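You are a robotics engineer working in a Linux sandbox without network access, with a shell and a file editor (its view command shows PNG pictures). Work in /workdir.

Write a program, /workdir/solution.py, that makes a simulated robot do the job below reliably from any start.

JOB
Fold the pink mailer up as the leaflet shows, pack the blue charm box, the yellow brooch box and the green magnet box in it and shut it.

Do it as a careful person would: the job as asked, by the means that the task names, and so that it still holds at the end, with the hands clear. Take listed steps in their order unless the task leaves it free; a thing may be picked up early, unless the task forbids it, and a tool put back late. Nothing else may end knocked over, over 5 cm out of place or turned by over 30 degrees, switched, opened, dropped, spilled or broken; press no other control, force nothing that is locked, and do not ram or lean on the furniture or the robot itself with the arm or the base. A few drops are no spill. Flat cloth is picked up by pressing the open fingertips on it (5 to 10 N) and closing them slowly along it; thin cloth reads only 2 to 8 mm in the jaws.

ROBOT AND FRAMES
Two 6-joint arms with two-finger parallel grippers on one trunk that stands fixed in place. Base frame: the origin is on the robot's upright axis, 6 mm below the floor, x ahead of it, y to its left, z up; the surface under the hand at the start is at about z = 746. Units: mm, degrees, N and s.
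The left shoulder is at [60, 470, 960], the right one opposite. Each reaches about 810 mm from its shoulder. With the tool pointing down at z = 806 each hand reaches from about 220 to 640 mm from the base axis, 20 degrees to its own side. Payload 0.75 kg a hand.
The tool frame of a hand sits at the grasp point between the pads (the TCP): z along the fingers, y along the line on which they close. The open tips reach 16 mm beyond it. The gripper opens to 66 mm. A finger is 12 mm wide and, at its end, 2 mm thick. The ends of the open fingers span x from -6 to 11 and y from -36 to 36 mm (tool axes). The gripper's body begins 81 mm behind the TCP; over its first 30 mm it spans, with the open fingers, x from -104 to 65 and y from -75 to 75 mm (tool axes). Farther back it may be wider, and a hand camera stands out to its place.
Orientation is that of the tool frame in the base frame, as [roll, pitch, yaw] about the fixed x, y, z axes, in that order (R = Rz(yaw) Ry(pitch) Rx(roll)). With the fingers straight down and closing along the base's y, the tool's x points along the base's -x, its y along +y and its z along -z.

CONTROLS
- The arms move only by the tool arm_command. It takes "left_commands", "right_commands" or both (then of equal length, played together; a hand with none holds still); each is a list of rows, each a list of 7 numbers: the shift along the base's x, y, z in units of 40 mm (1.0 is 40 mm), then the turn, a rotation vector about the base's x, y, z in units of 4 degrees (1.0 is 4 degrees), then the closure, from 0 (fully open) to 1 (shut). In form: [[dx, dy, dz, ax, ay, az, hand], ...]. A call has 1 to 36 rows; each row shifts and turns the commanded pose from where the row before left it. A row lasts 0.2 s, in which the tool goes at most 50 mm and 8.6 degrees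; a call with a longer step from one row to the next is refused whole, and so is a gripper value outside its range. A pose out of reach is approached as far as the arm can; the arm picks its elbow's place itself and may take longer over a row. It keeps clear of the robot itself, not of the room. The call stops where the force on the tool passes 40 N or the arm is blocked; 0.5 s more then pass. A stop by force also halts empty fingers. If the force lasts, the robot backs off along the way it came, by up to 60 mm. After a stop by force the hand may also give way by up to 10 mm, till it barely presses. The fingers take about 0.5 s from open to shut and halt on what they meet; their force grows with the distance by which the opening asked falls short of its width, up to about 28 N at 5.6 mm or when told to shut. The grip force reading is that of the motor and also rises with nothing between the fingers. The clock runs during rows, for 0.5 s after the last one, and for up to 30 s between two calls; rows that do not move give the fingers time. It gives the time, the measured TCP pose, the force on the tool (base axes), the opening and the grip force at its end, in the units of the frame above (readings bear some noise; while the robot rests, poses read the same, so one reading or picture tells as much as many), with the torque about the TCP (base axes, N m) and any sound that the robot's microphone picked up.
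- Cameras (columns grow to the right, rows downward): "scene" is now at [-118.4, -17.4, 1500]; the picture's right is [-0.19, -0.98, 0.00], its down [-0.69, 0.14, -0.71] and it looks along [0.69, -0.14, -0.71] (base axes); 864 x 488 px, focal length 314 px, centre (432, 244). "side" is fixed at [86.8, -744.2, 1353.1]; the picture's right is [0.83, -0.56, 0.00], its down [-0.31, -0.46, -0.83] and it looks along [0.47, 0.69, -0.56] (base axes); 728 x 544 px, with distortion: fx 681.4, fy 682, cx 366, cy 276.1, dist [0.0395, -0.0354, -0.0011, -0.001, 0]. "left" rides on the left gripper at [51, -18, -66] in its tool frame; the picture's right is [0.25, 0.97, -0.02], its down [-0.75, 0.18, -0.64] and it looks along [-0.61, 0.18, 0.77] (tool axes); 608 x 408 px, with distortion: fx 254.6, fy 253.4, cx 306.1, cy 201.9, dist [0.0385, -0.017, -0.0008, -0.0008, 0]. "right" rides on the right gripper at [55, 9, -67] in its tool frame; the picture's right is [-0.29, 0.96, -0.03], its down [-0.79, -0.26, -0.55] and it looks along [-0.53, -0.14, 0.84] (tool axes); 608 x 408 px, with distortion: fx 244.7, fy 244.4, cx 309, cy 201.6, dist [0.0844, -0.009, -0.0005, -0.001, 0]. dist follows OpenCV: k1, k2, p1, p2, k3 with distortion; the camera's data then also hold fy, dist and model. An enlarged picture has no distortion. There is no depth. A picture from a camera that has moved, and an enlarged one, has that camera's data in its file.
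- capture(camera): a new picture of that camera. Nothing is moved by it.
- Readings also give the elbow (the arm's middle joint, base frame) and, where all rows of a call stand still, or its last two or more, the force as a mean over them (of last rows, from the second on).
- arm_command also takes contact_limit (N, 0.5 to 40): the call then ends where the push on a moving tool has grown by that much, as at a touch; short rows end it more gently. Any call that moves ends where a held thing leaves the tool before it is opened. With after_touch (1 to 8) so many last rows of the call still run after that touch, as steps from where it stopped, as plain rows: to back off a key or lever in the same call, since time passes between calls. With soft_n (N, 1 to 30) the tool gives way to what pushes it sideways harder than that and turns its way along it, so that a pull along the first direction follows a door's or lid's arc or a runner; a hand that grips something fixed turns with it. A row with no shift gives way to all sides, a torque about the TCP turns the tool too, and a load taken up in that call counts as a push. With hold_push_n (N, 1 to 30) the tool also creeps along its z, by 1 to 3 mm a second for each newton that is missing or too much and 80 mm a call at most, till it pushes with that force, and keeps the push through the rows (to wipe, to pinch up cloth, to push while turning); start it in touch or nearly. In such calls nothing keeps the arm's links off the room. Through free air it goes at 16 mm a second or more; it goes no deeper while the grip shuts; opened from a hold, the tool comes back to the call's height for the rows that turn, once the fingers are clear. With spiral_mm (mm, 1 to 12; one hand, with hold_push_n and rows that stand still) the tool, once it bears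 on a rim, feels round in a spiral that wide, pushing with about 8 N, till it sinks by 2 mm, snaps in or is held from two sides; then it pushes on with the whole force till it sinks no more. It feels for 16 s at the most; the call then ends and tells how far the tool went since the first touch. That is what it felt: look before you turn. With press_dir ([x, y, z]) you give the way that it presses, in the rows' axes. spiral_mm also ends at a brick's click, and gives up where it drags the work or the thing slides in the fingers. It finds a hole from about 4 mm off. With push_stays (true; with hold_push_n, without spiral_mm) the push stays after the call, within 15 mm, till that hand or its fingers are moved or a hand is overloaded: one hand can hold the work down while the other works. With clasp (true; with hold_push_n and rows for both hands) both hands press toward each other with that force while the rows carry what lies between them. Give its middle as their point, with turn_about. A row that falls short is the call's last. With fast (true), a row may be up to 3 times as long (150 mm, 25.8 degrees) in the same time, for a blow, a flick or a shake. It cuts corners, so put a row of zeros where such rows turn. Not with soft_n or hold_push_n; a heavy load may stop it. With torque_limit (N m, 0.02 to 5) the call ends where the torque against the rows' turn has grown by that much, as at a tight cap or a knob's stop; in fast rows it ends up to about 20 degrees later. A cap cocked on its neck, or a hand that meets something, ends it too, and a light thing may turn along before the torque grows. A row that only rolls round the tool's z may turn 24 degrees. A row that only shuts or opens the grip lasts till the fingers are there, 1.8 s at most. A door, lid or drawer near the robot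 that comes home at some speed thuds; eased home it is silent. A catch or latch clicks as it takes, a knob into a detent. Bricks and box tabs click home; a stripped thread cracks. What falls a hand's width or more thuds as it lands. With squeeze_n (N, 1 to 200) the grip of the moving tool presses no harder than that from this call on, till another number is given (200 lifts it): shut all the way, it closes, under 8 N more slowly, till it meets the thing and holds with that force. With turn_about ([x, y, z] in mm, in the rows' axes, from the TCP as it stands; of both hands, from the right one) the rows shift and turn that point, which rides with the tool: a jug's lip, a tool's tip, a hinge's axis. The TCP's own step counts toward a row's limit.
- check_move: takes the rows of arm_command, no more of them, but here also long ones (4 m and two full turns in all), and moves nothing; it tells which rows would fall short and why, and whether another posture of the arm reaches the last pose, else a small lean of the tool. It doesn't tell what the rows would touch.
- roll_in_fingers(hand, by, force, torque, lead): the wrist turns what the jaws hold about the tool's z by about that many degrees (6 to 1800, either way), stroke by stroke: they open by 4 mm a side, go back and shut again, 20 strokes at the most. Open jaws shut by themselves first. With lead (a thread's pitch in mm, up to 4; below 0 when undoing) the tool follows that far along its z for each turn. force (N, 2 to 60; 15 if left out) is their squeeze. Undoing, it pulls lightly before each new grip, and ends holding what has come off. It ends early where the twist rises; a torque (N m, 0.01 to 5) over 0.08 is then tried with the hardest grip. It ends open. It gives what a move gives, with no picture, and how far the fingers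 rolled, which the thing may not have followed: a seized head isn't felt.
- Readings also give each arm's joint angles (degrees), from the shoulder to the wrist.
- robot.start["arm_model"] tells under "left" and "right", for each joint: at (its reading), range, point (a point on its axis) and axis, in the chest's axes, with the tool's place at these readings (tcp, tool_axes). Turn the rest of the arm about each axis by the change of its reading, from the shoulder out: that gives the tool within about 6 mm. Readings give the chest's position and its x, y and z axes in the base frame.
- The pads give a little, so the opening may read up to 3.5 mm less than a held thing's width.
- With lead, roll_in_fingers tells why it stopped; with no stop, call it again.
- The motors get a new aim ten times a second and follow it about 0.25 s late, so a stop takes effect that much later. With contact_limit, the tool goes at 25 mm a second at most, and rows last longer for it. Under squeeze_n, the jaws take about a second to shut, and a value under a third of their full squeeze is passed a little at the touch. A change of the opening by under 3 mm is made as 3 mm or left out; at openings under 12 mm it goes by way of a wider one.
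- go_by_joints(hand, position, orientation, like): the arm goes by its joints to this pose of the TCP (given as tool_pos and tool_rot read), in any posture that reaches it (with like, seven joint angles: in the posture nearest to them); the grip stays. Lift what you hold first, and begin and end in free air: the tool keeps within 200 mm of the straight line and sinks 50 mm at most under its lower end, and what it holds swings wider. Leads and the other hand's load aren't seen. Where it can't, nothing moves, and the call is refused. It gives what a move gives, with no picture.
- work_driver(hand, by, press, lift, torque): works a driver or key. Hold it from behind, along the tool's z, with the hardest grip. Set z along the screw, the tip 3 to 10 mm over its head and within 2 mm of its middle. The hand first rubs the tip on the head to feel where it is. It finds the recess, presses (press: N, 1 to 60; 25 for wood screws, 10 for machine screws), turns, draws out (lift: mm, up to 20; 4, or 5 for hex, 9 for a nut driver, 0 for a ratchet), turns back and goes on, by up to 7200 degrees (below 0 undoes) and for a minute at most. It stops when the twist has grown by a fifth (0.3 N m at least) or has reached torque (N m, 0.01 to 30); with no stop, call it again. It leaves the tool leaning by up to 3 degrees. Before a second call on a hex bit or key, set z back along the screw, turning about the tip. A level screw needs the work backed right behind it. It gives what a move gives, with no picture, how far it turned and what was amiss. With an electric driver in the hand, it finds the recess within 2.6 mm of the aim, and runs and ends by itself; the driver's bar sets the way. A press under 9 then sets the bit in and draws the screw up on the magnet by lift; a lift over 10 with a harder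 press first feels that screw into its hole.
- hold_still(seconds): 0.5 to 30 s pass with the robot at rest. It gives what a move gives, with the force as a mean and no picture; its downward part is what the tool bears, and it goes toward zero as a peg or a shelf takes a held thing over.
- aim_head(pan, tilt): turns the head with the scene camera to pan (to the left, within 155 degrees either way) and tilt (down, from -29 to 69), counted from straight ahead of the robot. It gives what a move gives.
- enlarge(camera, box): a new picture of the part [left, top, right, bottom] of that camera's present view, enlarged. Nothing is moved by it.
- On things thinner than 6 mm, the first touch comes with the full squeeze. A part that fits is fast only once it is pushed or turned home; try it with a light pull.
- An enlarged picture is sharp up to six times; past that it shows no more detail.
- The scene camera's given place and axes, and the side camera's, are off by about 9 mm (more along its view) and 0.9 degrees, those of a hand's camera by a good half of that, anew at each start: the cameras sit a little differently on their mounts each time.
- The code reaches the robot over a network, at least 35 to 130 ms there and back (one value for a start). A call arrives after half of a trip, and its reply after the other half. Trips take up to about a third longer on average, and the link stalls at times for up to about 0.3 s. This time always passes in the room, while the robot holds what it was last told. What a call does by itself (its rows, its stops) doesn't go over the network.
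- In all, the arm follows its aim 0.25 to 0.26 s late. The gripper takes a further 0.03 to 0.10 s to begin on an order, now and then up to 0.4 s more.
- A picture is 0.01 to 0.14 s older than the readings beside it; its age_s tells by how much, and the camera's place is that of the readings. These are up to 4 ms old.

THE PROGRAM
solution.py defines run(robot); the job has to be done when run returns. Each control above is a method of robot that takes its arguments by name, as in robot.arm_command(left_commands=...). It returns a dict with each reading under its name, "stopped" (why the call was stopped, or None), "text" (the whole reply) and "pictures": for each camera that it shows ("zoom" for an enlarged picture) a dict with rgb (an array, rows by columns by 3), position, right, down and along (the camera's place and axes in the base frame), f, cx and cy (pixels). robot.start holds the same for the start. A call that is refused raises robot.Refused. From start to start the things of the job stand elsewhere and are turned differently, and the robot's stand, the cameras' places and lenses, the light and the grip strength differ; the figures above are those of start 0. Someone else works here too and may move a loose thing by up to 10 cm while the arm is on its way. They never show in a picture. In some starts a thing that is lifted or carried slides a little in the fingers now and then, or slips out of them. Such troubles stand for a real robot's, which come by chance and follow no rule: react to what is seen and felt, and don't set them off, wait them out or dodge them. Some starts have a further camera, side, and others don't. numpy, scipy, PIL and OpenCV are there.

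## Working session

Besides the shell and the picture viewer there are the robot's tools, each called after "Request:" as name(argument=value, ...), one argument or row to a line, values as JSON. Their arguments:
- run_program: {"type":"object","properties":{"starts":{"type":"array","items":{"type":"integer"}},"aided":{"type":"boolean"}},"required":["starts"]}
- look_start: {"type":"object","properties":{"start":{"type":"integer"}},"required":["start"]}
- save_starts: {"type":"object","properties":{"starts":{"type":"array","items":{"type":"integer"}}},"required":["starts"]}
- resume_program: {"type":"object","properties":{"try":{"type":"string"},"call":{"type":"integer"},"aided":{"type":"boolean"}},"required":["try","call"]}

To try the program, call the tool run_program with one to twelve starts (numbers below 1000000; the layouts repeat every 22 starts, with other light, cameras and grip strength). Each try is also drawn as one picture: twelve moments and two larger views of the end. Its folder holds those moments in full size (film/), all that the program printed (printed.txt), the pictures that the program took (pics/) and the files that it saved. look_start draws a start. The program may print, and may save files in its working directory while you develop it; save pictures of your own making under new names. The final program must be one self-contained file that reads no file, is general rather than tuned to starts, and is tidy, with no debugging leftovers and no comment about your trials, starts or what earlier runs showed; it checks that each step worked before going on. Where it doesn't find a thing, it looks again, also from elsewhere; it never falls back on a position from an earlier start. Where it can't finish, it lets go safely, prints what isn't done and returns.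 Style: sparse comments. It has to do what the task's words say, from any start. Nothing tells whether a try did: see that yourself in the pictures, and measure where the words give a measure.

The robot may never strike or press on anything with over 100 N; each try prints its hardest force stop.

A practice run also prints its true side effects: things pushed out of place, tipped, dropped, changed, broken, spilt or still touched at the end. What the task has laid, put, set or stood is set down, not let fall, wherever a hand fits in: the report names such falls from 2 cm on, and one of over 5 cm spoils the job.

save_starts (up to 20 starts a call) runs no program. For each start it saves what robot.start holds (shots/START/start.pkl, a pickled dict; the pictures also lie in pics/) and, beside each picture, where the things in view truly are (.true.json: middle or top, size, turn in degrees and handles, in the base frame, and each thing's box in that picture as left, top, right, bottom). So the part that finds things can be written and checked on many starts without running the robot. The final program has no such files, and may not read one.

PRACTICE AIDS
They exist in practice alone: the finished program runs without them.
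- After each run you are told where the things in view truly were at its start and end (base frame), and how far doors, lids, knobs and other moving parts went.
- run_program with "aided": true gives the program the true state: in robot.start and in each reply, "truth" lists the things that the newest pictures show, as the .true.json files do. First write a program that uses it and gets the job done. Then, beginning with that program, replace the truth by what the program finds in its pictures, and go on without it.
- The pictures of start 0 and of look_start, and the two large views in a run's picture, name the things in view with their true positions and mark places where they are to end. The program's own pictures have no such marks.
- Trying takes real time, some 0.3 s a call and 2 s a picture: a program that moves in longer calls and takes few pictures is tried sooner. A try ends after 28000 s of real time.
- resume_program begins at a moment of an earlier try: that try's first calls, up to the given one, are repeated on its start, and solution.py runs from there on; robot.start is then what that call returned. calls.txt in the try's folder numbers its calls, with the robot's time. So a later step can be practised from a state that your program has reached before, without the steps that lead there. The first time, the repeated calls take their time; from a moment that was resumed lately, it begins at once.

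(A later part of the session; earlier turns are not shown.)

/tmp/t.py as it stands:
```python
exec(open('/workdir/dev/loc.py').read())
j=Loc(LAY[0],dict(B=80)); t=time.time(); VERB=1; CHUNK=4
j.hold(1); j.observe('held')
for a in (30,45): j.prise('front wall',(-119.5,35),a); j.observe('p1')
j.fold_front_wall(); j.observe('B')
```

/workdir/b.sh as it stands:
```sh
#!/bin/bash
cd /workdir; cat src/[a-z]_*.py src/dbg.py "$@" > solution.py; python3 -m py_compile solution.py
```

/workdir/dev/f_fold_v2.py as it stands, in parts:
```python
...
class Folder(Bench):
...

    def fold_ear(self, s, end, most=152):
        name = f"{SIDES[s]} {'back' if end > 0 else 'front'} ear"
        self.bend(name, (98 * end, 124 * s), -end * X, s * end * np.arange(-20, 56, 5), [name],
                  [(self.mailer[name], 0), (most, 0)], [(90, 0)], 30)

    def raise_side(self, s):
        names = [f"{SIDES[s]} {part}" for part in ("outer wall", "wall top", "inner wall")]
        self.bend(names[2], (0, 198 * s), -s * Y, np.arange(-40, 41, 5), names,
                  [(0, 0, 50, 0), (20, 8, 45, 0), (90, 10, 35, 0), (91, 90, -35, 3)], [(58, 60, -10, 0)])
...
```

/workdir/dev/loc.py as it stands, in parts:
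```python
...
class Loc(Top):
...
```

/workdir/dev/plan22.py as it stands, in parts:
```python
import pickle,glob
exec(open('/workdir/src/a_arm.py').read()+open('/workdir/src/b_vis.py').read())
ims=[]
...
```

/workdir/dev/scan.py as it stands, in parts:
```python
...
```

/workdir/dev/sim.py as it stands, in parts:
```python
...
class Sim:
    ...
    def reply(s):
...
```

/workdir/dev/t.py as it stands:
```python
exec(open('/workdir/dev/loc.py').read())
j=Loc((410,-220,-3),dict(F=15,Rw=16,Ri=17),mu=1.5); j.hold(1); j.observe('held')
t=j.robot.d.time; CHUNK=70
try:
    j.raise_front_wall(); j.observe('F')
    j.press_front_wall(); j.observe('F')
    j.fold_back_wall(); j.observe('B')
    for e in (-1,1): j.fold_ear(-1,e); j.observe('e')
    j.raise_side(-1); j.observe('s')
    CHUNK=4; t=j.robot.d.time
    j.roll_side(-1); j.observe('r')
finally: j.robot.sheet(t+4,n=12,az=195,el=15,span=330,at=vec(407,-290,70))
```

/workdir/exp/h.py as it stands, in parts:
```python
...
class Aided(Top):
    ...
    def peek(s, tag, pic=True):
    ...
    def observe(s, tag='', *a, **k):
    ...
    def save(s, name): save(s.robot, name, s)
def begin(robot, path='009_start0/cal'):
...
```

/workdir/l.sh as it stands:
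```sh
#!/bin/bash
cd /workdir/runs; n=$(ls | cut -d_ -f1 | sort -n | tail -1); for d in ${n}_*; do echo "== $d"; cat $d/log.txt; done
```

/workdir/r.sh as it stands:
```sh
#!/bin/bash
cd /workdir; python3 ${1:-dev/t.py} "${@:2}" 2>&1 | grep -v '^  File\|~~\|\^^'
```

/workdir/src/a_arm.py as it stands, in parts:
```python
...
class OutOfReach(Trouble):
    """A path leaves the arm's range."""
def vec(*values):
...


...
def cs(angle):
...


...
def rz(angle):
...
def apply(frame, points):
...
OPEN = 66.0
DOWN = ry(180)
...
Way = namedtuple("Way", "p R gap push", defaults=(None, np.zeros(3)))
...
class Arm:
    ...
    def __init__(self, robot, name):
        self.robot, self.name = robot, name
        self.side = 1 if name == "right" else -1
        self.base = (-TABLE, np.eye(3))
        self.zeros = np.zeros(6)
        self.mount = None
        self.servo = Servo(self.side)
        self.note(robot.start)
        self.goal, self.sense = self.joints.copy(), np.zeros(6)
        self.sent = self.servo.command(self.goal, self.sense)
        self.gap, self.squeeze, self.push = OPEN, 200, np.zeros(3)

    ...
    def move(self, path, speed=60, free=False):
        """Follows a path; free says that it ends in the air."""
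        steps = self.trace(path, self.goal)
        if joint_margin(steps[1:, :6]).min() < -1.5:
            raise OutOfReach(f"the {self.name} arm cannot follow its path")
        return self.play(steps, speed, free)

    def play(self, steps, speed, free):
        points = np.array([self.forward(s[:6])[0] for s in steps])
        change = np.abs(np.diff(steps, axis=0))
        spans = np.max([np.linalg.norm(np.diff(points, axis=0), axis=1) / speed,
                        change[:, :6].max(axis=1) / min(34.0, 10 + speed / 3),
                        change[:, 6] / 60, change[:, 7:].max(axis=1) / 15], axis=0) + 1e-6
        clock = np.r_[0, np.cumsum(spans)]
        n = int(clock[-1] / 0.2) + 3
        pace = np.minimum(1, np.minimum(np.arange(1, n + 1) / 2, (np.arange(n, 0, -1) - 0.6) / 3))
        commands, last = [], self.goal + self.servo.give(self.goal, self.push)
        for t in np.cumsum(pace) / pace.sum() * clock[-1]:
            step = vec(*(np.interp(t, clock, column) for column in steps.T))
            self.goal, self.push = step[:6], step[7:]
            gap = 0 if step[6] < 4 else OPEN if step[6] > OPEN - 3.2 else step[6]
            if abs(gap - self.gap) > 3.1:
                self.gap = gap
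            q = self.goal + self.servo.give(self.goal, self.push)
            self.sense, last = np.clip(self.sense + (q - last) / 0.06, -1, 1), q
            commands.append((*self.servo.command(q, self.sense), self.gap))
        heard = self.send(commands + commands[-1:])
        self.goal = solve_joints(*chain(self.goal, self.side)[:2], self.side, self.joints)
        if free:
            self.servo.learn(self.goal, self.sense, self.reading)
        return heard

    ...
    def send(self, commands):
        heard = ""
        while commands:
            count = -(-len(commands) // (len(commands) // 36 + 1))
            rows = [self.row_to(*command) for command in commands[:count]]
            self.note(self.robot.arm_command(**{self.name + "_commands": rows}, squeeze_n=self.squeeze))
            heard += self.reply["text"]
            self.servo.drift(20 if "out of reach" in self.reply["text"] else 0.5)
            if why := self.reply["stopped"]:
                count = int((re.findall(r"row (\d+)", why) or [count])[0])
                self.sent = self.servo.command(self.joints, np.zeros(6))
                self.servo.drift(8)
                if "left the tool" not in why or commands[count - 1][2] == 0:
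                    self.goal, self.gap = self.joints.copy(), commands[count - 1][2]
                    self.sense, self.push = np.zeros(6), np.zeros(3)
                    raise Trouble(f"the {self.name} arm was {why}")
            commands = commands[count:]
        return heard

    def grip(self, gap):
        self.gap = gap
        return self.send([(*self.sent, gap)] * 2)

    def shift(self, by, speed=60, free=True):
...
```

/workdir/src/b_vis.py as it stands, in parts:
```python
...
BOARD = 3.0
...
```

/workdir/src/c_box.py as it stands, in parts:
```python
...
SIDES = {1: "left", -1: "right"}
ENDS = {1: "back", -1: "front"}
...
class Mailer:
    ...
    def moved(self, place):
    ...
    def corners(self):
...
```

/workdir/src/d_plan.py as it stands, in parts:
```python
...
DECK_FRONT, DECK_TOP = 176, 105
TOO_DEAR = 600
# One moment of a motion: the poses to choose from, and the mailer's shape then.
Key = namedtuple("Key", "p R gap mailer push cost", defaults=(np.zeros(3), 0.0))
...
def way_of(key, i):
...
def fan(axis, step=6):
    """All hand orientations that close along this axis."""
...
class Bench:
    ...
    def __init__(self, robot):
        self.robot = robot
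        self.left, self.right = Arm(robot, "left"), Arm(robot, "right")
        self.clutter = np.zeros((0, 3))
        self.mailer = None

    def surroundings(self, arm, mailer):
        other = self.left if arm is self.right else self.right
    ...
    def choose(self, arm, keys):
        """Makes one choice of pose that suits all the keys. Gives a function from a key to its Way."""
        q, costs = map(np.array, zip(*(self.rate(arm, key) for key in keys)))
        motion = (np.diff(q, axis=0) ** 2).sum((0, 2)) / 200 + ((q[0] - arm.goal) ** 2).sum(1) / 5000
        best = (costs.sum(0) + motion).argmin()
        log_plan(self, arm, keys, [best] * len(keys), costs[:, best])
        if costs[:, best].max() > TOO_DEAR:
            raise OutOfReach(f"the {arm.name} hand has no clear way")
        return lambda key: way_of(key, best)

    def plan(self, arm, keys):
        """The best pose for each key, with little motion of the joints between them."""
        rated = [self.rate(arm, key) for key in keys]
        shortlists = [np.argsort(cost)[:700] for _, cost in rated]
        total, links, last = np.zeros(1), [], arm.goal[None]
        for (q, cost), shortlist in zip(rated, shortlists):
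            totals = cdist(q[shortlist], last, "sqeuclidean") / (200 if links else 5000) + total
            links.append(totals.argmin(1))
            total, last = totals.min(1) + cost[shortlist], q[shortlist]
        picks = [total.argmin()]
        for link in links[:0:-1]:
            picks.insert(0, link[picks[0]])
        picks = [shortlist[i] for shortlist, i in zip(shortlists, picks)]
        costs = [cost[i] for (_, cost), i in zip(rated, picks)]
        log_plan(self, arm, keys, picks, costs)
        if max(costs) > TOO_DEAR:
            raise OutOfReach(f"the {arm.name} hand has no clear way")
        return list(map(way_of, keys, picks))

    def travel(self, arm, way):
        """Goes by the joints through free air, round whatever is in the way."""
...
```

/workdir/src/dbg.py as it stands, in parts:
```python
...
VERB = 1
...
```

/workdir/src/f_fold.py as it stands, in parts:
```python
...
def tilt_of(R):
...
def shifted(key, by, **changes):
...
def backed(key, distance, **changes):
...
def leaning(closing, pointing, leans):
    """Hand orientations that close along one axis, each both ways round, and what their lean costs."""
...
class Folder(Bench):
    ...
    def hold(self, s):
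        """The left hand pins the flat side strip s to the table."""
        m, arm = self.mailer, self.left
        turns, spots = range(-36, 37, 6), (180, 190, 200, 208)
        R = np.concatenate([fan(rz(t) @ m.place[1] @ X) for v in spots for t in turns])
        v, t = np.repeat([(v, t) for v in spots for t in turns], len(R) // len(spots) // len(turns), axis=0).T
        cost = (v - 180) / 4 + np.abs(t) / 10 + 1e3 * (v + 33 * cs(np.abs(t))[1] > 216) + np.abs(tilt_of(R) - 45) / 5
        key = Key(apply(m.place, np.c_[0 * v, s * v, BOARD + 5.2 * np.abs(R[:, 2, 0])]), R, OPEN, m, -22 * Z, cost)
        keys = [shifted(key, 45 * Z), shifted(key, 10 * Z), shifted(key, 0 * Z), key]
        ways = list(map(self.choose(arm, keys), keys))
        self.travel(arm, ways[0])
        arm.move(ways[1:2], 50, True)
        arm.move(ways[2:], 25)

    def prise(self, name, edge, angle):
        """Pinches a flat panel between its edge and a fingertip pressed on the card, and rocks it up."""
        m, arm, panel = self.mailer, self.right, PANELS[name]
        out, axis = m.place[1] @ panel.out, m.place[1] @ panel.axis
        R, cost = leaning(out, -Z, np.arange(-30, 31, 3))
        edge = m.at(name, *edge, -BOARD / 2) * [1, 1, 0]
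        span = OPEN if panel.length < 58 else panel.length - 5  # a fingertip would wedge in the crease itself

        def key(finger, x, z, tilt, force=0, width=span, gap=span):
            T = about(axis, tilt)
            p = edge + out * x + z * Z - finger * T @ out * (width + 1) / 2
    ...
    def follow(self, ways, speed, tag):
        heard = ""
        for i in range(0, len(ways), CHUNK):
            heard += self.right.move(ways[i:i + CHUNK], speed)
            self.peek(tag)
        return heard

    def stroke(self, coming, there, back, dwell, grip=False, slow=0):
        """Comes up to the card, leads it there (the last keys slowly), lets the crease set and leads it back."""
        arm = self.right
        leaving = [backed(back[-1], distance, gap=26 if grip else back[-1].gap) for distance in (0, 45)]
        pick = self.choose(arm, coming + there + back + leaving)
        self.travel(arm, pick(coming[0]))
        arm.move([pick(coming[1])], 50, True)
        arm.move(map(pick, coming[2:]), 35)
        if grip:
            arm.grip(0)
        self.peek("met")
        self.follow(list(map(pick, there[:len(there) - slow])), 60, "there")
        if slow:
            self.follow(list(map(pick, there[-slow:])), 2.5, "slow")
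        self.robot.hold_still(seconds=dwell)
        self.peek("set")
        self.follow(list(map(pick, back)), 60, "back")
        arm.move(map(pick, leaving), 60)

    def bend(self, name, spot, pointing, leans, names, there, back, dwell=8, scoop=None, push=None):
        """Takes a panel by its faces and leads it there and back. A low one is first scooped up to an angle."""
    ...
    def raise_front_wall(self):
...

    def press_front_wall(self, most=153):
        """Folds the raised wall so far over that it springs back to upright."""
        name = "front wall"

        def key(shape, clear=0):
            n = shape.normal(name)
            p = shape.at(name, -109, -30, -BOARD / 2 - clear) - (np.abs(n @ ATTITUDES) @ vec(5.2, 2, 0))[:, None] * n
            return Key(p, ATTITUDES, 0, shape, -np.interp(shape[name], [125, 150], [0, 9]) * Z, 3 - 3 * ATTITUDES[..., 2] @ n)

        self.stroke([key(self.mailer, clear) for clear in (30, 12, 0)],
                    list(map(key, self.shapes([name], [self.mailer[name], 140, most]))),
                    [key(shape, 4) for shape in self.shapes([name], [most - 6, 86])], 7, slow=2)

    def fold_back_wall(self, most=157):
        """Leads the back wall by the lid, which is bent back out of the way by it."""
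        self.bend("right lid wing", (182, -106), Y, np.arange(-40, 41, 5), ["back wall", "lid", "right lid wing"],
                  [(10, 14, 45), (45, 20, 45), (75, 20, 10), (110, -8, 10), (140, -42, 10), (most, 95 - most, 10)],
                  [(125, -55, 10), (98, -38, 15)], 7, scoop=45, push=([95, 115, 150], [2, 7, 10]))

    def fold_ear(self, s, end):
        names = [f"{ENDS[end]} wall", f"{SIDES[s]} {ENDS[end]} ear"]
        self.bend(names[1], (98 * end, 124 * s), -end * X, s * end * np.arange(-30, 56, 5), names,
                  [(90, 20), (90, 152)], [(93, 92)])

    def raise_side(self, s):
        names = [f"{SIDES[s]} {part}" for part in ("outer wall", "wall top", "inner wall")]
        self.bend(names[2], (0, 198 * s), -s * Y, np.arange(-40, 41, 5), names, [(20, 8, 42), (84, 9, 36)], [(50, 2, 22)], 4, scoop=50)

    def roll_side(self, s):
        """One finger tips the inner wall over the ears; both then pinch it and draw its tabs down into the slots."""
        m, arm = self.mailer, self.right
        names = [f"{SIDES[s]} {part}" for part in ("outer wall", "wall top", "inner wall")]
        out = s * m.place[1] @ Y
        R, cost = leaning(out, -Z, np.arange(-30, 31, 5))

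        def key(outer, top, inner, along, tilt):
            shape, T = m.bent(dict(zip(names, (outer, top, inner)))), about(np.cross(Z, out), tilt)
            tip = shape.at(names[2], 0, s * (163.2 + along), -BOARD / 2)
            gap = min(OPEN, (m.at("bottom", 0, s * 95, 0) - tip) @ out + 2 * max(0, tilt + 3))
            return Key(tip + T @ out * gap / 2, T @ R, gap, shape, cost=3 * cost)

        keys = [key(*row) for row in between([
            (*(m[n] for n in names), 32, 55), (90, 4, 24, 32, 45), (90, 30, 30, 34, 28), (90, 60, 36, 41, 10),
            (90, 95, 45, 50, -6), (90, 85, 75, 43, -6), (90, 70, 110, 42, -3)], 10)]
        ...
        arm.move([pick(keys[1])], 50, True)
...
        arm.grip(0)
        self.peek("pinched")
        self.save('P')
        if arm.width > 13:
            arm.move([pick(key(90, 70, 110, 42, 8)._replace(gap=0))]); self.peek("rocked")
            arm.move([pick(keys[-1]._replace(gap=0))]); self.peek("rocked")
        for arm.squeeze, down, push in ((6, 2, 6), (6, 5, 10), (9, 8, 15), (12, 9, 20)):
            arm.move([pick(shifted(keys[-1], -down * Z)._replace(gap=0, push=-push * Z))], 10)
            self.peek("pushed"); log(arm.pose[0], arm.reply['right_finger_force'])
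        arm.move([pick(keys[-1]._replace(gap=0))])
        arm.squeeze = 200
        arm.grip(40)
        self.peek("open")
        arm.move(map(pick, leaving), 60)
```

```bash
cd /workdir && python3 - <<'E'
p='src/f_fold.py'; s=open(p).read()
old=s[s.index('''        self.follow(list(map(pick, keys[2:-8]))'''):]
new='''        self.follow(list(map(pick, keys[2:-8])), 40, "roll")
        self.follow(list(map(pick, keys[-8:])), 20, "roll")
        arm.grip(0)
        self.peek("pinched")
        pinch = keys[-1]._replace(gap=0)
        if arm.width > 13:  # the tabs have caught on the floor
            arm.move([pick(key(90, 70, 110, 42, 8)._replace(p=pinch.p, gap=0)), pick(pinch)])
        for arm.squeeze, down, push in ((6, 2, 6), (9, 5, 13), (12, 8, 20)):
            if arm.clicks < clicks + 2:
                arm.move([pick(pinch._replace(p=pinch.p - down * Z, push=-push * Z))], 10)
                self.peek("pushed")
        arm.squeeze = 200
        arm.move([Way(*arm.pose, 40), pick(leaving[-1])], 60)


'''
s=s.replace(old,new).replace("        out = s * m.place[1] @ Y\n","        out, clicks = s * m.place[1] @ Y, arm.clicks\n")
old=s[s.index('''        """The left hand pins'''):s.index("        keys = [shifted(key, 45 * Z)")]
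new='''        """The left hand pins side s to the table, by its flat strip or by its finished wall."""
        m, arm = self.mailer, self.left
        if m[f"{SIDES[s]} outer wall"] > 45:
            spots, height, force = [(88, 0)], 66.5, 16
        else:
            spots, height, force = [(v, t) for v in (180, 190, 200, 208) for t in range(-36, 37, 6)], BOARD, 22
        R = np.concatenate([fan(rz(t) @ m.place[1] @ X) for _, t in spots])
        v, t = np.repeat(spots, len(R) // len(spots), axis=0).T
        cost = (v - v[0]) / 4 + np.abs(t) / 10 + 1e3 * (v + 33 * cs(np.abs(t))[1] > 216) + np.abs(tilt_of(R) - 45) / 5
        key = Key(apply(m.place, np.c_[0 * v, s * v, height + 5.2 * np.abs(R[:, 2, 0])]), R, OPEN, m, -force * Z, cost)
'''
s=s.replace(old,new)
s=s.replace('''    def prise(self''','''    def let_go(self):
        self.left.shift(50 * Z)
        self.travel(self.left, Way(vec(300, 260, 200), DOWN, OPEN))

    def slide(self, x, y, swing):
        """Takes the mailer by its front wall and slides it over the table."""
        m, arm = self.mailer, self.right
        R, cost = leaning(X, -Z, np.arange(-45, 46, 5))
        spots = np.repeat([(-56.5, v, 44) for v in (-45, 45)], len(R), axis=0)
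        keys = []
        for t in np.linspace(0, 1, 4 + int(abs(swing) / 12)):
            shape = m.moved((m.place[0] * (1 - t) + vec(x, y, 0) * t, rz(swing * t) @ m.place[1]))
            low, high = shape.corners()[:, 0].min(), shape.corners()[:, 0].max()
            shape = shape.moved((shape.place[0] + X * (max(0, 215 - low) - max(0, high - 610)), shape.place[1]))
            keys.append(Key(apply(shape.place, spots), shape.place[1] @ np.r_[R, R], BOARD, shape, cost=np.r_[cost, cost]))
        self.stroke([backed(keys[0], distance, gap=34) for distance in (60, 40, 0)], keys, keys[-1:], 0.5, True)

    def prise(self''')
open(p,'w').write(s)
p='src/a_arm.py'; s=open(p).read()
s=s.replace('''        heard = self.send(commands + commands[-1:])''','''        self.send(commands + commands[-1:])''').replace("        return heard\n","").replace('        heard = ""\n','').replace('heard += self.reply["text"]','self.clicks += self.reply["text"].count("click")').replace("return self.send(","self.send(").replace("return self.play(","self.play(")
s=s.replace("self.gap, self.squeeze, self.push = OPEN, 200, np.zeros(3)","self.gap, self.squeeze, self.push, self.clicks = OPEN, 200, np.zeros(3), 0")
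open(p,'w').write(s)
p='src/f_fold.py'; s=open(p).read()
s=s.replace('        heard = ""\n','').replace("heard += self.right","self.right").replace("        return heard\n","")
open(p,'w').write(s)
E
echo 'Arm.clicks = 0' >> src/dbg.py
cat > dev/t2.py <<'E'
exec(open('/workdir/dev/scan.py').read())
A=dict(F=91,B=91,lid=-31,Lfe=-31,Lbe=-41,Rfe=90,Rbe=90,Ro=90,Rt=80,Ri=100,Rw=19)
ops=[('hold',{},lambda j:j.hold(-1)),('prise',{},lambda j:j.prise('left inner wall',(0,224.3),40)),('fe',dict(Li=17),lambda j:j.fold_ear(1,-1)),('be',dict(Li=17,Lfe=90),lambda j:j.fold_ear(1,1)),
('raise',dict(Li=17,Lfe=90,Lbe=90),lambda j:j.raise_side(1)),('roll',dict(Li=20,Lo=48,Lfe=90,Lbe=90),lambda j:j.roll_side(1))]
print([o[0] for o in ops])
for x,y in ((400,-140),(440,-140),(400,-200),(440,-200)):
  for a in (150,165,180,195):
    print(x,y,a,*[cost((x,y,a),A|d,f) for n,d,f in ops])
E
./r.sh dev/t2.py
```

```text
['hold', 'prise', 'fe', 'be', 'raise', 'roll']
400 -140 150   -            2q3@1#29     1f@20#6    499f@6#30      6f@3#11      6q3@0#17  
400 -140 165  10f@1#11      2f@0#29      1f@20#6    620m@4#11      3f@3#9       4f@21#19  
400 -140 180   6q3@0#63     2f@0#29      1f@20#6    131m@1#13      3f@3#9       4f@21#19  
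400 -140 195   5f@0#63      2f@0#29      1f@20#6     87m@23#13     3f@3#9       4f@21#19  
440 -140 150   -            2f@0#29      1f@20#6    504m@4#11      5f@3#10      4f@21#18  
440 -140 165  16q2@1#11     2f@0#29      1f@20#6    270m@1#13      3f@3#9       4f@21#19  
440 -140 180   9f@1#11      2f@0#29      1f@20#6     87m@23#13     3f@3#9       4f@21#19  
440 -140 195   7f@2#64      2f@0#29      1f@20#6    298f@6#11      1f@3#8       4f@21#19  
400 -200 150   -            2q3@1#29     1f@20#6    750m@5#11      6f@3#11      6q3@0#18  
400 -200 165  20q2@1#11     2f@0#29      1f@20#6    999m@3#12      3f@3#9       4f@21#19  
400 -200 180   9f@1#11      2f@0#29      1f@20#6    111f@6#12      3f@3#9       4f@21#19  
400 -200 195   9f@1#11      2f@0#29      1f@20#6     87m@23#13     3f@3#9       4f@21#19  
440 -200 150   -            2f@0#29      1f@20#6    608m@4#11      5f@3#10      4f@21#18  
440 -200 165   -            2f@0#29      1f@20#6    223q3@1#12     3f@3#9       4f@21#19  
440 -200 180  10f@1#11      2f@0#29      1f@20#6     87m@23#13     3f@3#9       4f@21#19  
440 -200 195   9f@1#11      2f@0#29      1f@20#6     87m@23#13     1f@3#8       4f@21#19  
```

```bash
cd /workdir && python3 - <<'E'
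p='src/f_fold.py'; s=open(p).read()
old=s[s.index('''    def fold_ear('''):s.index("    def raise_side")]
new='''    def fold_ear(self, s, end, most=152, dwell=8):
        names = [f"{ENDS[end]} wall", f"{SIDES[s]} {ENDS[end]} ear"]
        self.bend(names[1], (98 * end, 124 * s), -end * X, s * end * np.arange(-30, 56, 5), names,
                  [(90, self.mailer[names[1]] + 20), (90, most)], [(92, most * 0.6)], dwell)

'''
s=s.replace(old,new)
open(p,'w').write(s)
E
cat > dev/t2.py <<'E'
exec(open('/workdir/dev/scan.py').read())
A=dict(F=91,B=91,lid=-31,Lfe=-31,Lbe=-35,Rfe=90,Rbe=90,Ro=90,Rt=80,Ri=100,Rw=19,Li=17)
for x,y in ((400,-140),(440,-140),(400,-200),(440,-200)):
  for a in (165,180,195,210):
    print(x,y,a,*[cost((x,y,a),A|dict(Lbe=b),lambda j:j.fold_ear(1,1,m)) for b,m in ((-35,152),(-35,60),(-35,90),(20,152),(40,152))])
A=dict(F=91,B=91,lid=-31,Lfe=-31,Lbe=-35,Rfe=-31,Rw=15,Ri=17)
for x,y in ((400,-220),(400,-280),(430,-280)):
  for a in (-25,-12,0):
    print(x,y,a,*[cost((x,y,a),A|dict(Rbe=b),lambda j:j.fold_ear(-1,1,m)) for b,m in ((-35,152),(-35,60),(-35,90),(20,152),(40,152))])
E
./r.sh dev/t2.py
```

```text
400 -140 165 637m@3#11    536f@5#29    536f@5#29     51r@15#11    41r@13#12  
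400 -140 180  80m@21#13    18q3@0#14    18q3@0#14    51r@15#11    41r@13#12  
400 -140 195 123f@5#12      5c@2#14     24f@5#13     51r@15#11    41r@13#12  
400 -140 210 123f@5#12      6q2@12#14   24f@5#13     51r@15#11    51r@13#11  
440 -140 165 999m@8#19    399q4@3#30   501f@5#29     51r@15#11    41r@13#12  
440 -140 180  81m@21#13     6q3@0#14     6q3@0#14    51r@15#11    41r@13#12  
440 -140 195 123f@5#12      5c@2#14     24f@5#13     51r@15#11    51r@13#11  
440 -140 210 453f@5#10     24f@5#13    123f@5#12     73r@15#10    73r@13#10  
400 -200 165 645m@3#11    374f@5#30    374f@5#30     51r@15#11    41r@13#12  
400 -200 180 123f@5#12     24f@5#13     24f@5#13     51r@15#11    41r@13#12  
400 -200 195 123f@5#12      5c@2#14     24f@5#13     51r@15#11    41r@13#12  
400 -200 210 123f@5#12      5c@2#14     24f@5#13     51r@15#11    41r@13#12  
440 -200 165 230m@1#13     40f@5#32     40f@5#32     51r@15#11    41r@13#12  
440 -200 180 123f@5#12      6q3@0#14    24f@5#13     51r@15#11    41r@13#12  
440 -200 195 123f@5#12      5c@2#14     24f@5#13     51r@15#11    41r@13#12  
440 -200 210 123f@5#12     24f@5#13     24f@5#13     51r@15#11    51r@13#11  
400 -220 -25 208q6@10#29  211f@3#28    328o@3#11    199f@2#10     98r@13#10  
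400 -220 -12 328o@3#11    179c@4#33    328o@3#11    116q3@6#11    98r@13#10  
400 -220 0 302q3@12#12   13q6@12#14  328o@3#11     80q3@7#11    98r@13#10  
400 -280 -25  40r@19#13   281q3@14#29  211f@3#28    191f@2#10    150r@13#9   
400 -280 -12  46q6@12#13   27c@4#34    328o@3#11    189f@2#10     98r@13#10  
400 -280 0  59q6@13#13    6q6@12#14  328o@3#11    189f@2#10     98r@13#10  
430 -280 -25  49q6@11#13  328o@3#11    223q3@19#29  189f@2#10     98r@13#10  
430 -280 -12  78q6@12#13   21q6@12#14  328o@3#11    107q3@7#11    98r@13#10  
430 -280 0 101q6@13#13    7q6@12#14  328o@3#11     73q3@8#11    98r@13#10  
```

```bash
cd /workdir && python3 - <<'E'
p='src/f_fold.py'; s=open(p).read()
old=s[s.index('''    def fold_back_wall('''):s.index("    def fold_ear")]
new='''    def fold_back_wall(self, most=154):
        """Leads the back wall by the lid, which is bent back out of the way by it."""
        self.bend("right lid wing", (182, -106), Y, np.arange(-40, 41, 5), ["back wall", "lid", "right lid wing"],
                  [(10, 14, 45), (45, 18, 45), (75, 8, 10), (105, -25, 0), (140, -70, 0), (most, 68 - most, 0)],
                  [(125, -70, -5), (96, -50, -8)], 7, scoop=45, push=([95, 115, 150], [2, 7, 10]))

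'''
s=s.replace(old,new).replace("most=153","most=149")
open(p,'w').write(s)
E
cat > dev/t2.py <<'E'
exec(open('/workdir/dev/scan.py').read())
A=dict(F=91,B=90,lid=-45,Lfe=-31,Lbe=-35,Rfe=90,Rbe=90,Ro=90,Rt=80,Ri=100,Rw=0,Li=17)
for x,y in ((420,-140),(420,-200)):
  for a in (180,195,210):
    print(x,y,a,*[cost((x,y,a),A|dict(Lbe=b),lambda j:j.fold_ear(1,1,m)) for b,m in ((-35,152),(-35,60),(20,152),(75,152))])
A=dict(F=91,B=90,lid=-45,Lfe=-25,Lbe=-35,Rfe=-25,Rw=0,Ri=17)
for x,y in ((400,-220),(420,-220),(400,-260),(420,-260)):
  for a in (-20,-10,0,10):
    print(x,y,a,*[cost((x,y,a),A|dict(Rbe=b),lambda j:j.fold_ear(-1,1,m)) for b,m in ((-35,152),(-35,60),(20,152),(75,152))],'|',
      cost((x,y,a),A,lambda j:j.fold_ear(-1,-1)),cost((x,y,a),dict(F=90,Rw=16,Ri=17),lambda j:j.fold_back_wall()),cost((x,y,a),dict(F=15),lambda j:j.raise_front_wall()),cost((x,y,a),{},lambda j:j.hold(1)))
E
./r.sh dev/t2.py
```

```text
420 -140 180 234f@4#13     15q3@0#15     2f@2#9       0f@10#6   
420 -140 195 234f@4#13     12f@3#15      2f@2#9       0f@10#6   
420 -140 210 504f@3#11     76f@4#14      2f@2#9       0f@10#6   
420 -200 180 234f@4#13     17q3@0#15     2f@2#9       0f@10#6   
420 -200 195 234f@4#13     12f@3#15      2f@2#9       0f@10#6   
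420 -200 210 234f@4#13     12f@3#15      2f@2#9       0f@10#6   
400 -220 -20 234f@4#31    584f@3#8      33f@2#9       0f@10#7    |   5q6@0#7      2q6@14#8    13f@3#24      4q2@2#1373
400 -220 -10 466f@4#30    584f@3#8      33f@2#9       0f@10#7    |   0f@19#6      0f@0#8      13f@3#22      1q2@2#893 
400 -220 0 584f@3#8      14c@3#33     33f@2#9       0f@10#7    |   0f@19#6      2q2@32#8    17f@3#21      1f@0#773  
400 -220 10 234f@4#31     14c@3#33     33f@2#9       0f@10#7    |   0f@19#6      -           15f@3#23      1q2@2#653 
420 -220 -20 234f@4#31    584f@3#8      33f@2#9       0f@10#7    |   2q6@0#7      0q6@14#8    13f@3#24      5q2@2#1493
420 -220 -10 234f@4#31    584f@3#8      33f@2#9       0f@10#7    |   0f@19#6      0q2@32#8    13f@3#24      2q2@2#1013
420 -220 0 562f@4#11     14c@3#33     33f@2#9       0f@10#7    |   0f@19#6      5q2@32#8    13f@3#24      1f@0#773  
420 -220 10 234f@4#31     76f@4#32     33f@2#9       0f@10#7    |   0f@19#6      -           15f@3#23      1f@0#653  
400 -260 -20 234f@4#31    584f@3#8      33f@2#9       0f@10#7    |   0q6@0#6      0q6@14#8    13f@3#24      7q2@2#1492
400 -260 -10 234f@4#31     76f@4#32     33f@2#9       0f@10#7    |   0f@19#6      0f@0#8      13f@3#22      3q2@2#1133
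400 -260 0 234f@4#31     14c@3#33     33f@2#9       0f@10#7    |   0f@19#6      4q2@32#8    17f@3#21      1q2@2#773 
400 -260 10 234f@4#31     14c@3#33     33f@2#9       0f@10#7    |   0f@19#6      -           15f@3#23      1q2@2#653 
420 -260 -20 466f@4#30    584f@3#8      33f@2#9       0f@10#7    |   0f@19#6      0f@0#8      13f@3#24     11q2@2#1492
420 -260 -10 234f@4#31     16q4@12#33   33f@2#9       0f@10#7    |   0f@19#6      0q2@32#8    13f@3#24      4q2@2#1252
420 -260 0 234f@4#31     14c@3#33     33f@2#9       0f@10#7    |   0f@19#6      9q2@32#7    13f@3#24      1q2@2#893 
420 -260 10 234f@4#31     76f@4#32     33f@2#9       0f@10#7    |   0f@19#6      -           15f@3#23      1q2@2#773 
```

```bash
cd /workdir && sed -i 's/s \* end \* np.arange(-30, 56, 5)/s * end * np.arange(-30, 86, 5)/' src/f_fold.py
cat > dev/t2.py <<'E'
exec(open('/workdir/dev/scan.py').read())
V=((-35,40),(-45,55),(-20,55),(10,152),(20,152),(30,152))
A=dict(F=91,B=90,lid=-42,Lfe=-31,Lbe=-35,Rfe=90,Rbe=90,Ro=90,Rt=80,Ri=100,Rw=0,Li=17)
for x,y in ((420,-140),(420,-200)):
  for a in (180,195,210):
    print(x,y,a,*[cost((x,y,a),A|dict(Lbe=b),lambda j:j.fold_ear(1,1,m)) for b,m in V])
A=dict(F=91,B=90,lid=-42,Lfe=-25,Lbe=-35,Rfe=-25,Rw=0,Ri=17)
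for x,y in ((400,-220),(420,-220),(400,-260),(420,-260),(400,-300)):
  for a in (-20,-10,0):
    print(x,y,a,*[cost((x,y,a),A|dict(Rbe=b),lambda j:j.fold_ear(-1,1,m)) for b,m in V])
E
./r.sh dev/t2.py
```

```text
420 -140 180  15q3@0#15   272m@0#14      7f@0#15     21f@2#11      9f@2#9       4f@2#7    
420 -140 195   7f@0#15      7q3@0#15     7f@0#15     21f@2#11      9f@2#9       4f@2#7    
420 -140 210   8q2@10#15   17q2@12#15   28f@3#14     21f@2#11      9f@2#9       4f@2#7    
420 -200 180  17q3@0#15   175f@5#13      7f@0#15     21f@2#11      9f@2#9       4f@2#7    
420 -200 195   7f@0#15      7q3@0#15     7f@0#15     21f@2#11      9f@2#9       4f@2#7    
420 -200 210   7q2@10#15    9q2@12#15   28f@3#14     21f@2#11      9f@2#9       4f@2#7    
400 -220 -20  44f@4#38    175f@5#37    132f@3#37    208f@2#9      54f@2#9      10f@2#8    
400 -220 -10  18q6@10#16   56c@3#38     28f@3#38    208f@2#9      54f@2#9      10f@2#8    
400 -220 0   9f@4#16     22q6@12#16    7f@0#39    152f@2#10     54f@2#9      10f@2#8    
420 -220 -20  44f@4#38     56c@3#38     28f@3#38    208f@2#9      54f@2#9      10f@2#8    
420 -220 -10  13q6@10#16   56c@3#38     17q4@10#39  152f@2#10     54f@2#9      10f@2#8    
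420 -220 0   9f@4#16     18q2@0#16     7f@0#39    152f@2#10     18f@2#10     10f@2#8    
400 -260 -20  44f@4#38    402f@5#36    503f@2#9     208f@2#9      54f@2#9      10f@2#8    
400 -260 -10  14q6@10#16   56c@3#38      7q3@10#39  208f@2#9      54f@2#9      10f@2#8    
400 -260 0   9f@4#16     17q6@12#16    7f@0#39    208f@2#9      54f@2#9      10f@2#8    
420 -260 -20  44f@4#38    621r@3#10    503f@2#9     208f@2#9      54f@2#9      10f@2#8    
420 -260 -10  10q6@10#16   56c@3#38      7f@0#39    208f@2#9      54f@2#9      10f@2#8    
420 -260 0   9f@4#16     20q2@0#16     7f@0#39    152f@2#10     54f@2#9      10f@2#8    
400 -300 -20  44f@4#38     56c@3#38     28f@3#38    208f@2#9      54f@2#9      10f@2#8    
400 -300 -10  11q6@10#16   56c@3#38      7q3@10#39  208f@2#9      54f@2#9      10f@2#8    
400 -300 0   9f@4#16     13q6@12#16    7f@0#39    208f@2#9      54f@2#9      10f@2#8    
```

```bash
cd /workdir && python3 - <<'E'
p='src/f_fold.py'; s=open(p).read()
old=s[s.index('''    def fold_ear('''):s.index("    def raise_side")]
new='''    def fold_ear(self, s, end, most=152):
        names = [f"{ENDS[end]} wall", f"{SIDES[s]} {ENDS[end]} ear"]
        self.first_of(lambda angle: self.bend(
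            names[1], (98 * end, 124 * s), -end * X, s * end * np.arange(-30, 86, 5), names,
            [(90, self.mailer[names[1]] + 20), (90, angle)], [(92, angle * 0.6)], 8 if angle > 90 else 3),
            [angle for angle in (most, 80, 60, 40) if angle > self.mailer[names[1]] + 40])

'''
s=s.replace(old,new)
open(p,'w').write(s)
p='src/d_plan.py'; s=open(p).read()
s=s.replace("if costs[:, best].max() > TOO_DEAR:","if costs[:, best].max() > self.limit:").replace("        self.mailer = None\n","        self.mailer = None\n        self.limit = TOO_DEAR\n")
s=s.replace('''    def plan(self''','''    def first_of(self, action, options):
        """Does the action with the first option that leaves room enough, else with the least cramped one."""
        for self.limit in (60, 150, TOO_DEAR):
            for option in options:
                try:
                    return action(option)
                except OutOfReach:
                    continue
        raise OutOfReach("the hand has no clear way")

    def plan(self''')
s=s.replace("        return lambda key: way_of(key, best)","        self.limit = TOO_DEAR\n        return lambda key: way_of(key, best)")
s=s.replace("TOO_DEAR = 600","TOO_DEAR = 350")
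open(p,'w').write(s)
E
echo 'Bench.limit = TOO_DEAR' >> src/dbg.py
cat > dev/t2.py <<'E'
exec(open('/workdir/dev/scan.py').read())
A=dict(F=91,B=90,lid=-31,Lfe=-31,Lbe=-35,Rfe=90,Rbe=90,Ro=90,Rt=80,Ri=100,Rw=19)
for p in ((405,-216,3),(410,-245,-10)):
  for a in (180,195,-165,-150):
    print(p,a,cost(p,A,lambda j:j.slide(420,-170,a-p[2])))
E
./r.sh dev/t2.py
```

```text
(405, -216, 3) 180   0f@0#9    
(405, -216, 3) 195   0f@0#9    
(405, -216, 3) -165   0f@0#66   
(405, -216, 3) -150   0f@0#66   
(410, -245, -10) 180   0f@0#9    
(410, -245, -10) 195   0f@0#9    
(410, -245, -10) -165   0f@0#66   
(410, -245, -10) -150   0f@0#66   
```

```bash
cd /workdir && cat > exp/e.py <<'E'
def run(robot):
    global CHUNK, VERB; VERB = 1
    j = begin(robot, '047_start0/R'); a=j.right
    CHUNK=70
    j.let_go(); j.observe('go')
    j.slide(420,-230,187); j.observe('slid'); j.save('T')
    j.hold(-1); j.observe('held'); j.save('H')
    j.prise('left inner wall',(0,224.3),40); j.observe('p')
    j.fold_ear(1,-1); j.observe('e')
    for _ in range(3):
        if j.mailer['left back ear']<84: j.fold_ear(1,1); j.observe('e')
    j.save('E')
    j.raise_side(1); j.observe('s'); j.save('S')
    j.roll_side(1); j.observe('r'); j.save('R')
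E
./b.sh exp/h.py exp/e.py
```

```text
(no output)
```

Request:
resume_program(
  try="047_start0",
  call=236,
  aided=true,
)

```text
start 0: the program crashed; ended at 548 s after 19 calls; force stops 0; side effects: none; picture: runs/048_start0/film.png
truly, at the start (base frame, mm): pink mailer middle [407.0, -212.0, 747.0], turned -87.0 degrees; blue charm box middle [514.0, 93.0, 759.0], turned -51.0 degrees; pink mailer inside top [411.0, -212.0, 749.0], turned -87.0 degrees; yellow brooch box middle [340.0, 71.0, 759.0], turned -22.0 degrees; green magnet box middle [420.0, 90.0, 759.0], turned 131.0 degrees; white order tray middle [423.0, 79.0, 752.0], turned -85.0 degrees; pink mailer left inner wall middle [397.0, -18.0, 747.0], turned to 0.0 degrees (shut 90.0, open 0.0); pink mailer left wall top middle [398.0, -52.0, 747.0], turned to 0.0 degrees (shut 90.0, open 0.0); pink mailer left outer wall middle [400.0, -87.0, 747.0], turned to -0.0 degrees (shut 90.0, open 0.0); pink mailer left front ear middle [314.0, -102.0, 747.0], turned to -0.0 degrees (shut 90.0, open 0.0); pink mailer front wall middle [320.0, -217.0, 747.0], turned to 0.0 degrees (shut 90.0, open 0.0); pink mailer left back ear middle [487.0, -92.0, 747.0], turned to 0.0 degrees (shut 90.0, open 0.0); apple doll arm middle [542.0, 261.0, 767.0], turned -87.0 degrees; pink mailer right front ear middle [327.0, -332.0, 747.0], turned to -0.0 degrees (shut 90.0, open 0.0); pink mailer right outer wall middle [414.0, -337.0, 747.0], turned to -0.0 degrees (shut 90.0, open 0.0); pink mailer back wall middle [495.0, -207.0, 747.0], turned to -0.0 degrees (shut 90.0, open 0.0)
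truly, at the end (base frame, mm): pink mailer middle [424.0, -229.0, 747.0], turned 100.0 degrees; blue charm box middle [514.0, 94.0, 759.0], turned -51.0 degrees; pink mailer inside top [420.0, -230.0, 749.0], turned 100.0 degrees; yellow brooch box middle [340.0, 73.0, 759.0], turned -23.0 degrees; green magnet box middle [420.0, 91.0, 759.0], turned 130.0 degrees; pink mailer right wall top middle [407.0, -140.0, 811.0], turned to 79.7 degrees (shut 90.0, open 0.0); pink mailer right front ear middle [438.0, -135.0, 777.0], turned to 89.5 degrees (shut 90.0, open 0.0); pink mailer front wall middle [479.0, -219.0, 779.0], turned to 90.4 degrees (shut 90.0, open 0.0); pink mailer right inner wall middle [408.0, -144.0, 781.0], turned to 99.5 degrees (shut 90.0, open 0.0); pink mailer right outer wall middle [407.0, -137.0, 779.0], turned to 89.7 degrees (shut 90.0, open 0.0); pink mailer right back ear middle [377.0, -146.0, 777.0], turned to 89.5 degrees (shut 90.0, open 0.0); pink mailer back wall middle [369.0, -239.0, 779.0], turned to 90.8 degrees (shut 90.0, open 0.0); pink mailer right lid wing middle [328.0, -141.0, 862.0], turned to 19.0 degrees (shut 90.0, open 0.0); pink mailer lid middle [341.0, -244.0, 857.0], turned to -31.9 degrees (shut 90.0, open 0.0); pink mailer left front ear middle [512.0, -326.0, 778.0], turned to -31.3 degrees (shut 90.0, open 0.0); pink mailer tuck flap middle [299.0, -252.0, 928.0], turned to 0.1 degrees (shut 90.0, open 0.0)
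truly, parts that move: pink mailer left inner wall turns from 90 (shut) to 0 (open) degrees: 0 at the start, 0 to 0.9 on the way, 0 at the end; pink mailer left wall top turns from 90 (shut) to 0 (open) degrees: 0 at the start, -0.5 to 0.7 on the way, -0.1 at the end; pink mailer left outer wall turns from 90 (shut) to 0 (open) degrees: -0 at the start, -0.2 to 1.3 on the way, 0.2 at the end; pink mailer left front ear turns from 90 (shut) to 0 (open) degrees: -0 at the start, -31.3 to -0 on the way, -31.3 at the end; pink mailer front wall turns from 90 (shut) to 0 (open) degrees: 0 at the start, 0 to 91.3 on the way, 90.4 at the end; pink mailer left back ear turns from 90 (shut) to 0 (open) degrees: 0 at the start, -41.2 to 0 on the way, -41.2 at the end; pink mailer right front ear turns from 90 (shut) to 0 (open) degrees: -0 at the start, -0 to 90.2 on the way, 89.5 at the end; pink mailer right outer wall turns from 90 (shut) to 0 (open) degrees: -0 at the start, -0 to 90.4 on the way, 89.7 at the end
Traceback (most recent call last):
  File "solution.py", line 1216, in run
    j.hold(-1); j.observe('held'); j.save('H')
    ~~~~~~^^^^
  File "solution.py", line 921, in hold
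    ways = list(map(self.choose(arm, keys), keys))
                    ~~~~~~~~~~~^^^^^^^^^^^
  File "solution.py", line 808, in choose
    raise OutOfReach(f"the {arm.name} hand has no clear way")
<run_path>.OutOfReach: the left hand has no clear way
```

```bash
cd /workdir && ./l.sh | sed 's/Rfe=.*Rw=19//'
```

```text
== 048_start0
524s go (402,-212) y3 F=91 B=91 lid=-32 Lfe=-31 Lbe=-41  t 0 w 39.9 [ 0  0 -5]
   plan r 0@-180 0@-180 0@-180 0@-180 0@-180 0@-180 0@-180
533s met (401,-212) y3 F=91 B=91 lid=-32 Lfe=-31 Lbe=-41  t 0 w 1.9 [2 3 7]
542s there (422,-232) y11 F=90 B=91 lid=-32 Lfe=-31 Lbe=-41  t 0 w 1.9 [ 9  6 -3]
543s set (422,-232) y11 F=90 B=91 lid=-32 Lfe=-31 Lbe=-41  t 0 w 1.9 [ 9  6 -3]
544s back (422,-232) y11 F=90 B=91 lid=-32 Lfe=-31 Lbe=-41  t 0 w 1.9 [ 9  7 -4]
548s slid (422,-232) y10 F=90 B=91 lid=-32 Lfe=-31 Lbe=-41  t 0 w 25.8 [-1  0 -4]
CHECKPOINT T 048_start0 call 255 t 547.5 real 81
   plan l 0@100:inf[0/4 q3=11] 0@100:inf 0@100:inf 0@100:inf
```

```bash
cd /workdir && python3 - <<'E'
p='src/f_fold.py'; s=open(p).read()
s=s.replace('''        arm.move(map(pick, leaving), 60)

    def bend''','''        self.mailer = back[-1].mailer
        arm.move(map(pick, leaving), 60)

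    def bend''')
open(p,'w').write(s)
E
cat > exp/e.py <<'E'
def run(robot):
    global CHUNK, VERB; VERB = 1
    j = begin(robot, '048_start0/T'); a=j.right
    CHUNK=70
    j.mailer=j.mailer.moved((j.mailer.place[0],rz(190))); j.observe('slid')
    j.hold(-1); j.observe('held'); j.save('H')
    j.prise('left inner wall',(0,224.3),40); j.observe('p')
    j.fold_ear(1,-1); j.observe('e')
    for _ in range(3):
        if j.mailer['left back ear']<84: j.fold_ear(1,1); j.observe('e')
    j.save('E')
    j.raise_side(1); j.observe('s'); j.save('S')
    j.roll_side(1); j.observe('r'); j.save('R')
E
./b.sh exp/h.py exp/e.py
```

```text
(no output)
```

Request:
resume_program(
  try="048_start0",
  call=255,
  aided=true,
)

```text
start 0: the program crashed; ended at 630 s after 38 calls; force stops 0; side effects: mailer right side is still touched; mailer right roll is still touched; picture: runs/049_start0/film.png
truly, at the start (base frame, mm): pink mailer middle [407.0, -212.0, 747.0], turned -87.0 degrees; blue charm box middle [514.0, 93.0, 759.0], turned -51.0 degrees; pink mailer inside top [411.0, -212.0, 749.0], turned -87.0 degrees; yellow brooch box middle [340.0, 71.0, 759.0], turned -22.0 degrees; green magnet box middle [420.0, 90.0, 759.0], turned 131.0 degrees; white order tray middle [423.0, 79.0, 752.0], turned -85.0 degrees; pink mailer left inner wall middle [397.0, -18.0, 747.0], turned to 0.0 degrees (shut 90.0, open 0.0); pink mailer left wall top middle [398.0, -52.0, 747.0], turned to 0.0 degrees (shut 90.0, open 0.0); pink mailer left outer wall middle [400.0, -87.0, 747.0], turned to -0.0 degrees (shut 90.0, open 0.0); pink mailer left front ear middle [314.0, -102.0, 747.0], turned to -0.0 degrees (shut 90.0, open 0.0); pink mailer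 front wall middle [320.0, -217.0, 747.0], turned to 0.0 degrees (shut 90.0, open 0.0); pink mailer left back ear middle [487.0, -92.0, 747.0], turned to 0.0 degrees (shut 90.0, open 0.0); apple doll arm middle [542.0, 261.0, 767.0], turned -87.0 degrees; pink mailer right front ear middle [327.0, -332.0, 747.0], turned to -0.0 degrees (shut 90.0, open 0.0); pink mailer right outer wall middle [414.0, -337.0, 747.0], turned to -0.0 degrees (shut 90.0, open 0.0); pink mailer back wall middle [495.0, -207.0, 747.0], turned to -0.0 degrees (shut 90.0, open 0.0)
truly, at the end (base frame, mm): pink mailer middle [424.0, -230.0, 747.0], turned 101.0 degrees; blue charm box middle [514.0, 94.0, 759.0], turned -51.0 degrees; pink mailer inside top [420.0, -231.0, 749.0], turned 101.0 degrees; yellow brooch box middle [340.0, 73.0, 759.0], turned -23.0 degrees; green magnet box middle [420.0, 91.0, 759.0], turned 130.0 degrees; pink mailer right wall top middle [408.0, -142.0, 811.0], turned to 79.8 degrees (shut 90.0, open 0.0); pink mailer right outer wall middle [407.0, -138.0, 779.0], turned to 90.4 degrees (shut 90.0, open 0.0); pink mailer right inner wall middle [409.0, -145.0, 780.0], turned to 99.4 degrees (shut 90.0, open 0.0); pink mailer left lid wing middle [361.0, -349.0, 858.0], turned to 1.2 degrees (shut 90.0, open 0.0); pink mailer right front ear middle [438.0, -136.0, 777.0], turned to 90.0 degrees (shut 90.0, open 0.0); pink mailer right back ear middle [377.0, -148.0, 777.0], turned to 90.9 degrees (shut 90.0, open 0.0); pink mailer left back ear middle [373.0, -350.0, 778.0], turned to -41.2 degrees (shut 90.0, open 0.0); pink mailer right lid wing middle [329.0, -142.0, 862.0], turned to 19.0 degrees (shut 90.0, open 0.0); pink mailer front wall middle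 [479.0, -220.0, 779.0], turned to 91.2 degrees (shut 90.0, open 0.0); pink mailer back wall middle [369.0, -240.0, 779.0], turned to 90.7 degrees (shut 90.0, open 0.0); pink mailer lid middle [342.0, -245.0, 857.0], turned to -31.9 degrees (shut 90.0, open 0.0)
truly, parts that move: pink mailer left inner wall turns from 90 (shut) to 0 (open) degrees: 0 at the start, 0 to 39.6 on the way, 15.4 at the end; pink mailer left wall top turns from 90 (shut) to 0 (open) degrees: 0 at the start, -0.4 to 0.4 on the way, 0.4 at the end; pink mailer left outer wall turns from 90 (shut) to 0 (open) degrees: -0 at the start, -0.2 to 0.2 on the way, -0 at the end; pink mailer left front ear turns from 90 (shut) to 0 (open) degrees: -0 at the start, -31.3 to 150.3 on the way, 89.4 at the end; pink mailer front wall turns from 90 (shut) to 0 (open) degrees: 0 at the start, 0 to 91.2 on the way, 91.2 at the end; pink mailer left back ear turns from 90 (shut) to 0 (open) degrees: 0 at the start, -41.2 to 0 on the way, -41.2 at the end; pink mailer right front ear turns from 90 (shut) to 0 (open) degrees: -0 at the start, -0 to 90.9 on the way, 90 at the end; pink mailer right outer wall turns from 90 (shut) to 0 (open) degrees: -0 at the start, -0 to 90.5 on the way, 90.4 at the end
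Traceback (most recent call last):
  File "solution.py", line 1220, in run
    if j.mailer['left back ear']<84: j.fold_ear(1,1); j.observe('e')
                                     ~~~~~~~~~~^^^^^
  File "solution.py", line 1068, in fold_ear
    self.first_of(lambda angle: self.bend(
    ~~~~~~~~~~~~~^^^^^^^^^^^^^^^^^^^^^^^^^
  File "solution.py", line 817, in first_of
    return action(option)
  File "solution.py", line 1068, in <lambda>
    self.first_of(lambda angle: self.bend(
                                ~~~~~~~~~^
  File "solution.py", line 1042, in bend
    self.stroke(coming, keys, list(map(key, self.shapes(names, there[-1:] + back))), dwell, True, 2 * bool(push))
    ~~~~~~~~~~~^^^^^^^^^^^^^^^^^^^^^^^^^^^^^^^^^^^^^^^^^^^^^^^^^^^^^^^^^^^^^^^^^^^^^^^^^^^^^^^^^^^^^^^^^^^^^^^^^^
  File "solution.py", line 1006, in stroke
    self.travel(arm, pick(coming[0]))
    ~~~~~~~~~~~^^^^^^^^^^^^^^^^^^^^^^
  File "solution.py", line 850, in travel
    raise Trouble(f"the {arm.name} hand does not get to its aim")
<run_path>.Trouble: the right hand does not get to its aim
```

```bash
cd /workdir && ./l.sh | sed 's/Rfe=.*Rw=19//'
```

```text
== 049_start0
548s slid (422,-232) y-170 F=90 B=91 lid=-32 Lfe=-31 Lbe=-41  t 0 w 25.8 [-1  0 -4]
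   plan l 72@100 72@100 72@100 72@100
559s held (422,-232) y-170 F=90 B=91 lid=-32 Lfe=-31 Lbe=-41  t 0 w 25.8 [-1  0 -4]
CHECKPOINT H 049_start0 call 262 t 559.0 real 38
   plan r 9@-39 9@-39 40@91 40@91 27@87 15@75 6@10
584s prised (422,-232) y-170 F=91 B=91 lid=-32 Lfe=-31 Lbe=-41 Li=40  t 0 w 52.7 [-12  -8  25]
587s p (422,-232) y-170 F=91 B=91 lid=-32 Lfe=-31 Lbe=-41 Li=15  t 0 w 65.5 [-2 -1 -5]
   plan r 1@-170 0@-170 0@10 0@10 0@10 0@10 1@-170 2@-170
599s met (422,-232) y-170 F=90 B=91 lid=-32 Lfe=-31 Lbe=-41 Li=15  t 0 w 1.9 [2 1 4]
606s there (422,-233) y-169 F=90 B=91 lid=-32 Lfe=150 Lbe=-41 Li=15  t 0 w 2.1 [-9 -6  1]
615s set (422,-233) y-170 F=90 B=91 lid=-32 Lfe=150 Lbe=-41 Li=15  t 0 w 2.1 [-9 -6  1]
619s back (422,-233) y-169 F=91 B=91 lid=-32 Lfe=93 Lbe=-41 Li=15  t 0 w 1.9 [ 9  3 -3]
621s e (422,-233) y-169 F=91 B=91 lid=-32 Lfe=89 Lbe=-41 Li=15  t 0 w 25.6 [ 0  0 -5]
   plan r 30@-119 30@-110 30@-54 30@4 30@61 30@73:121[20/30 mount(438,-156,110)] 31@42 32@12
   plan r 35@-120 35@-120 35@-89 35@-44 35@-10 36@-9 37@-29
```

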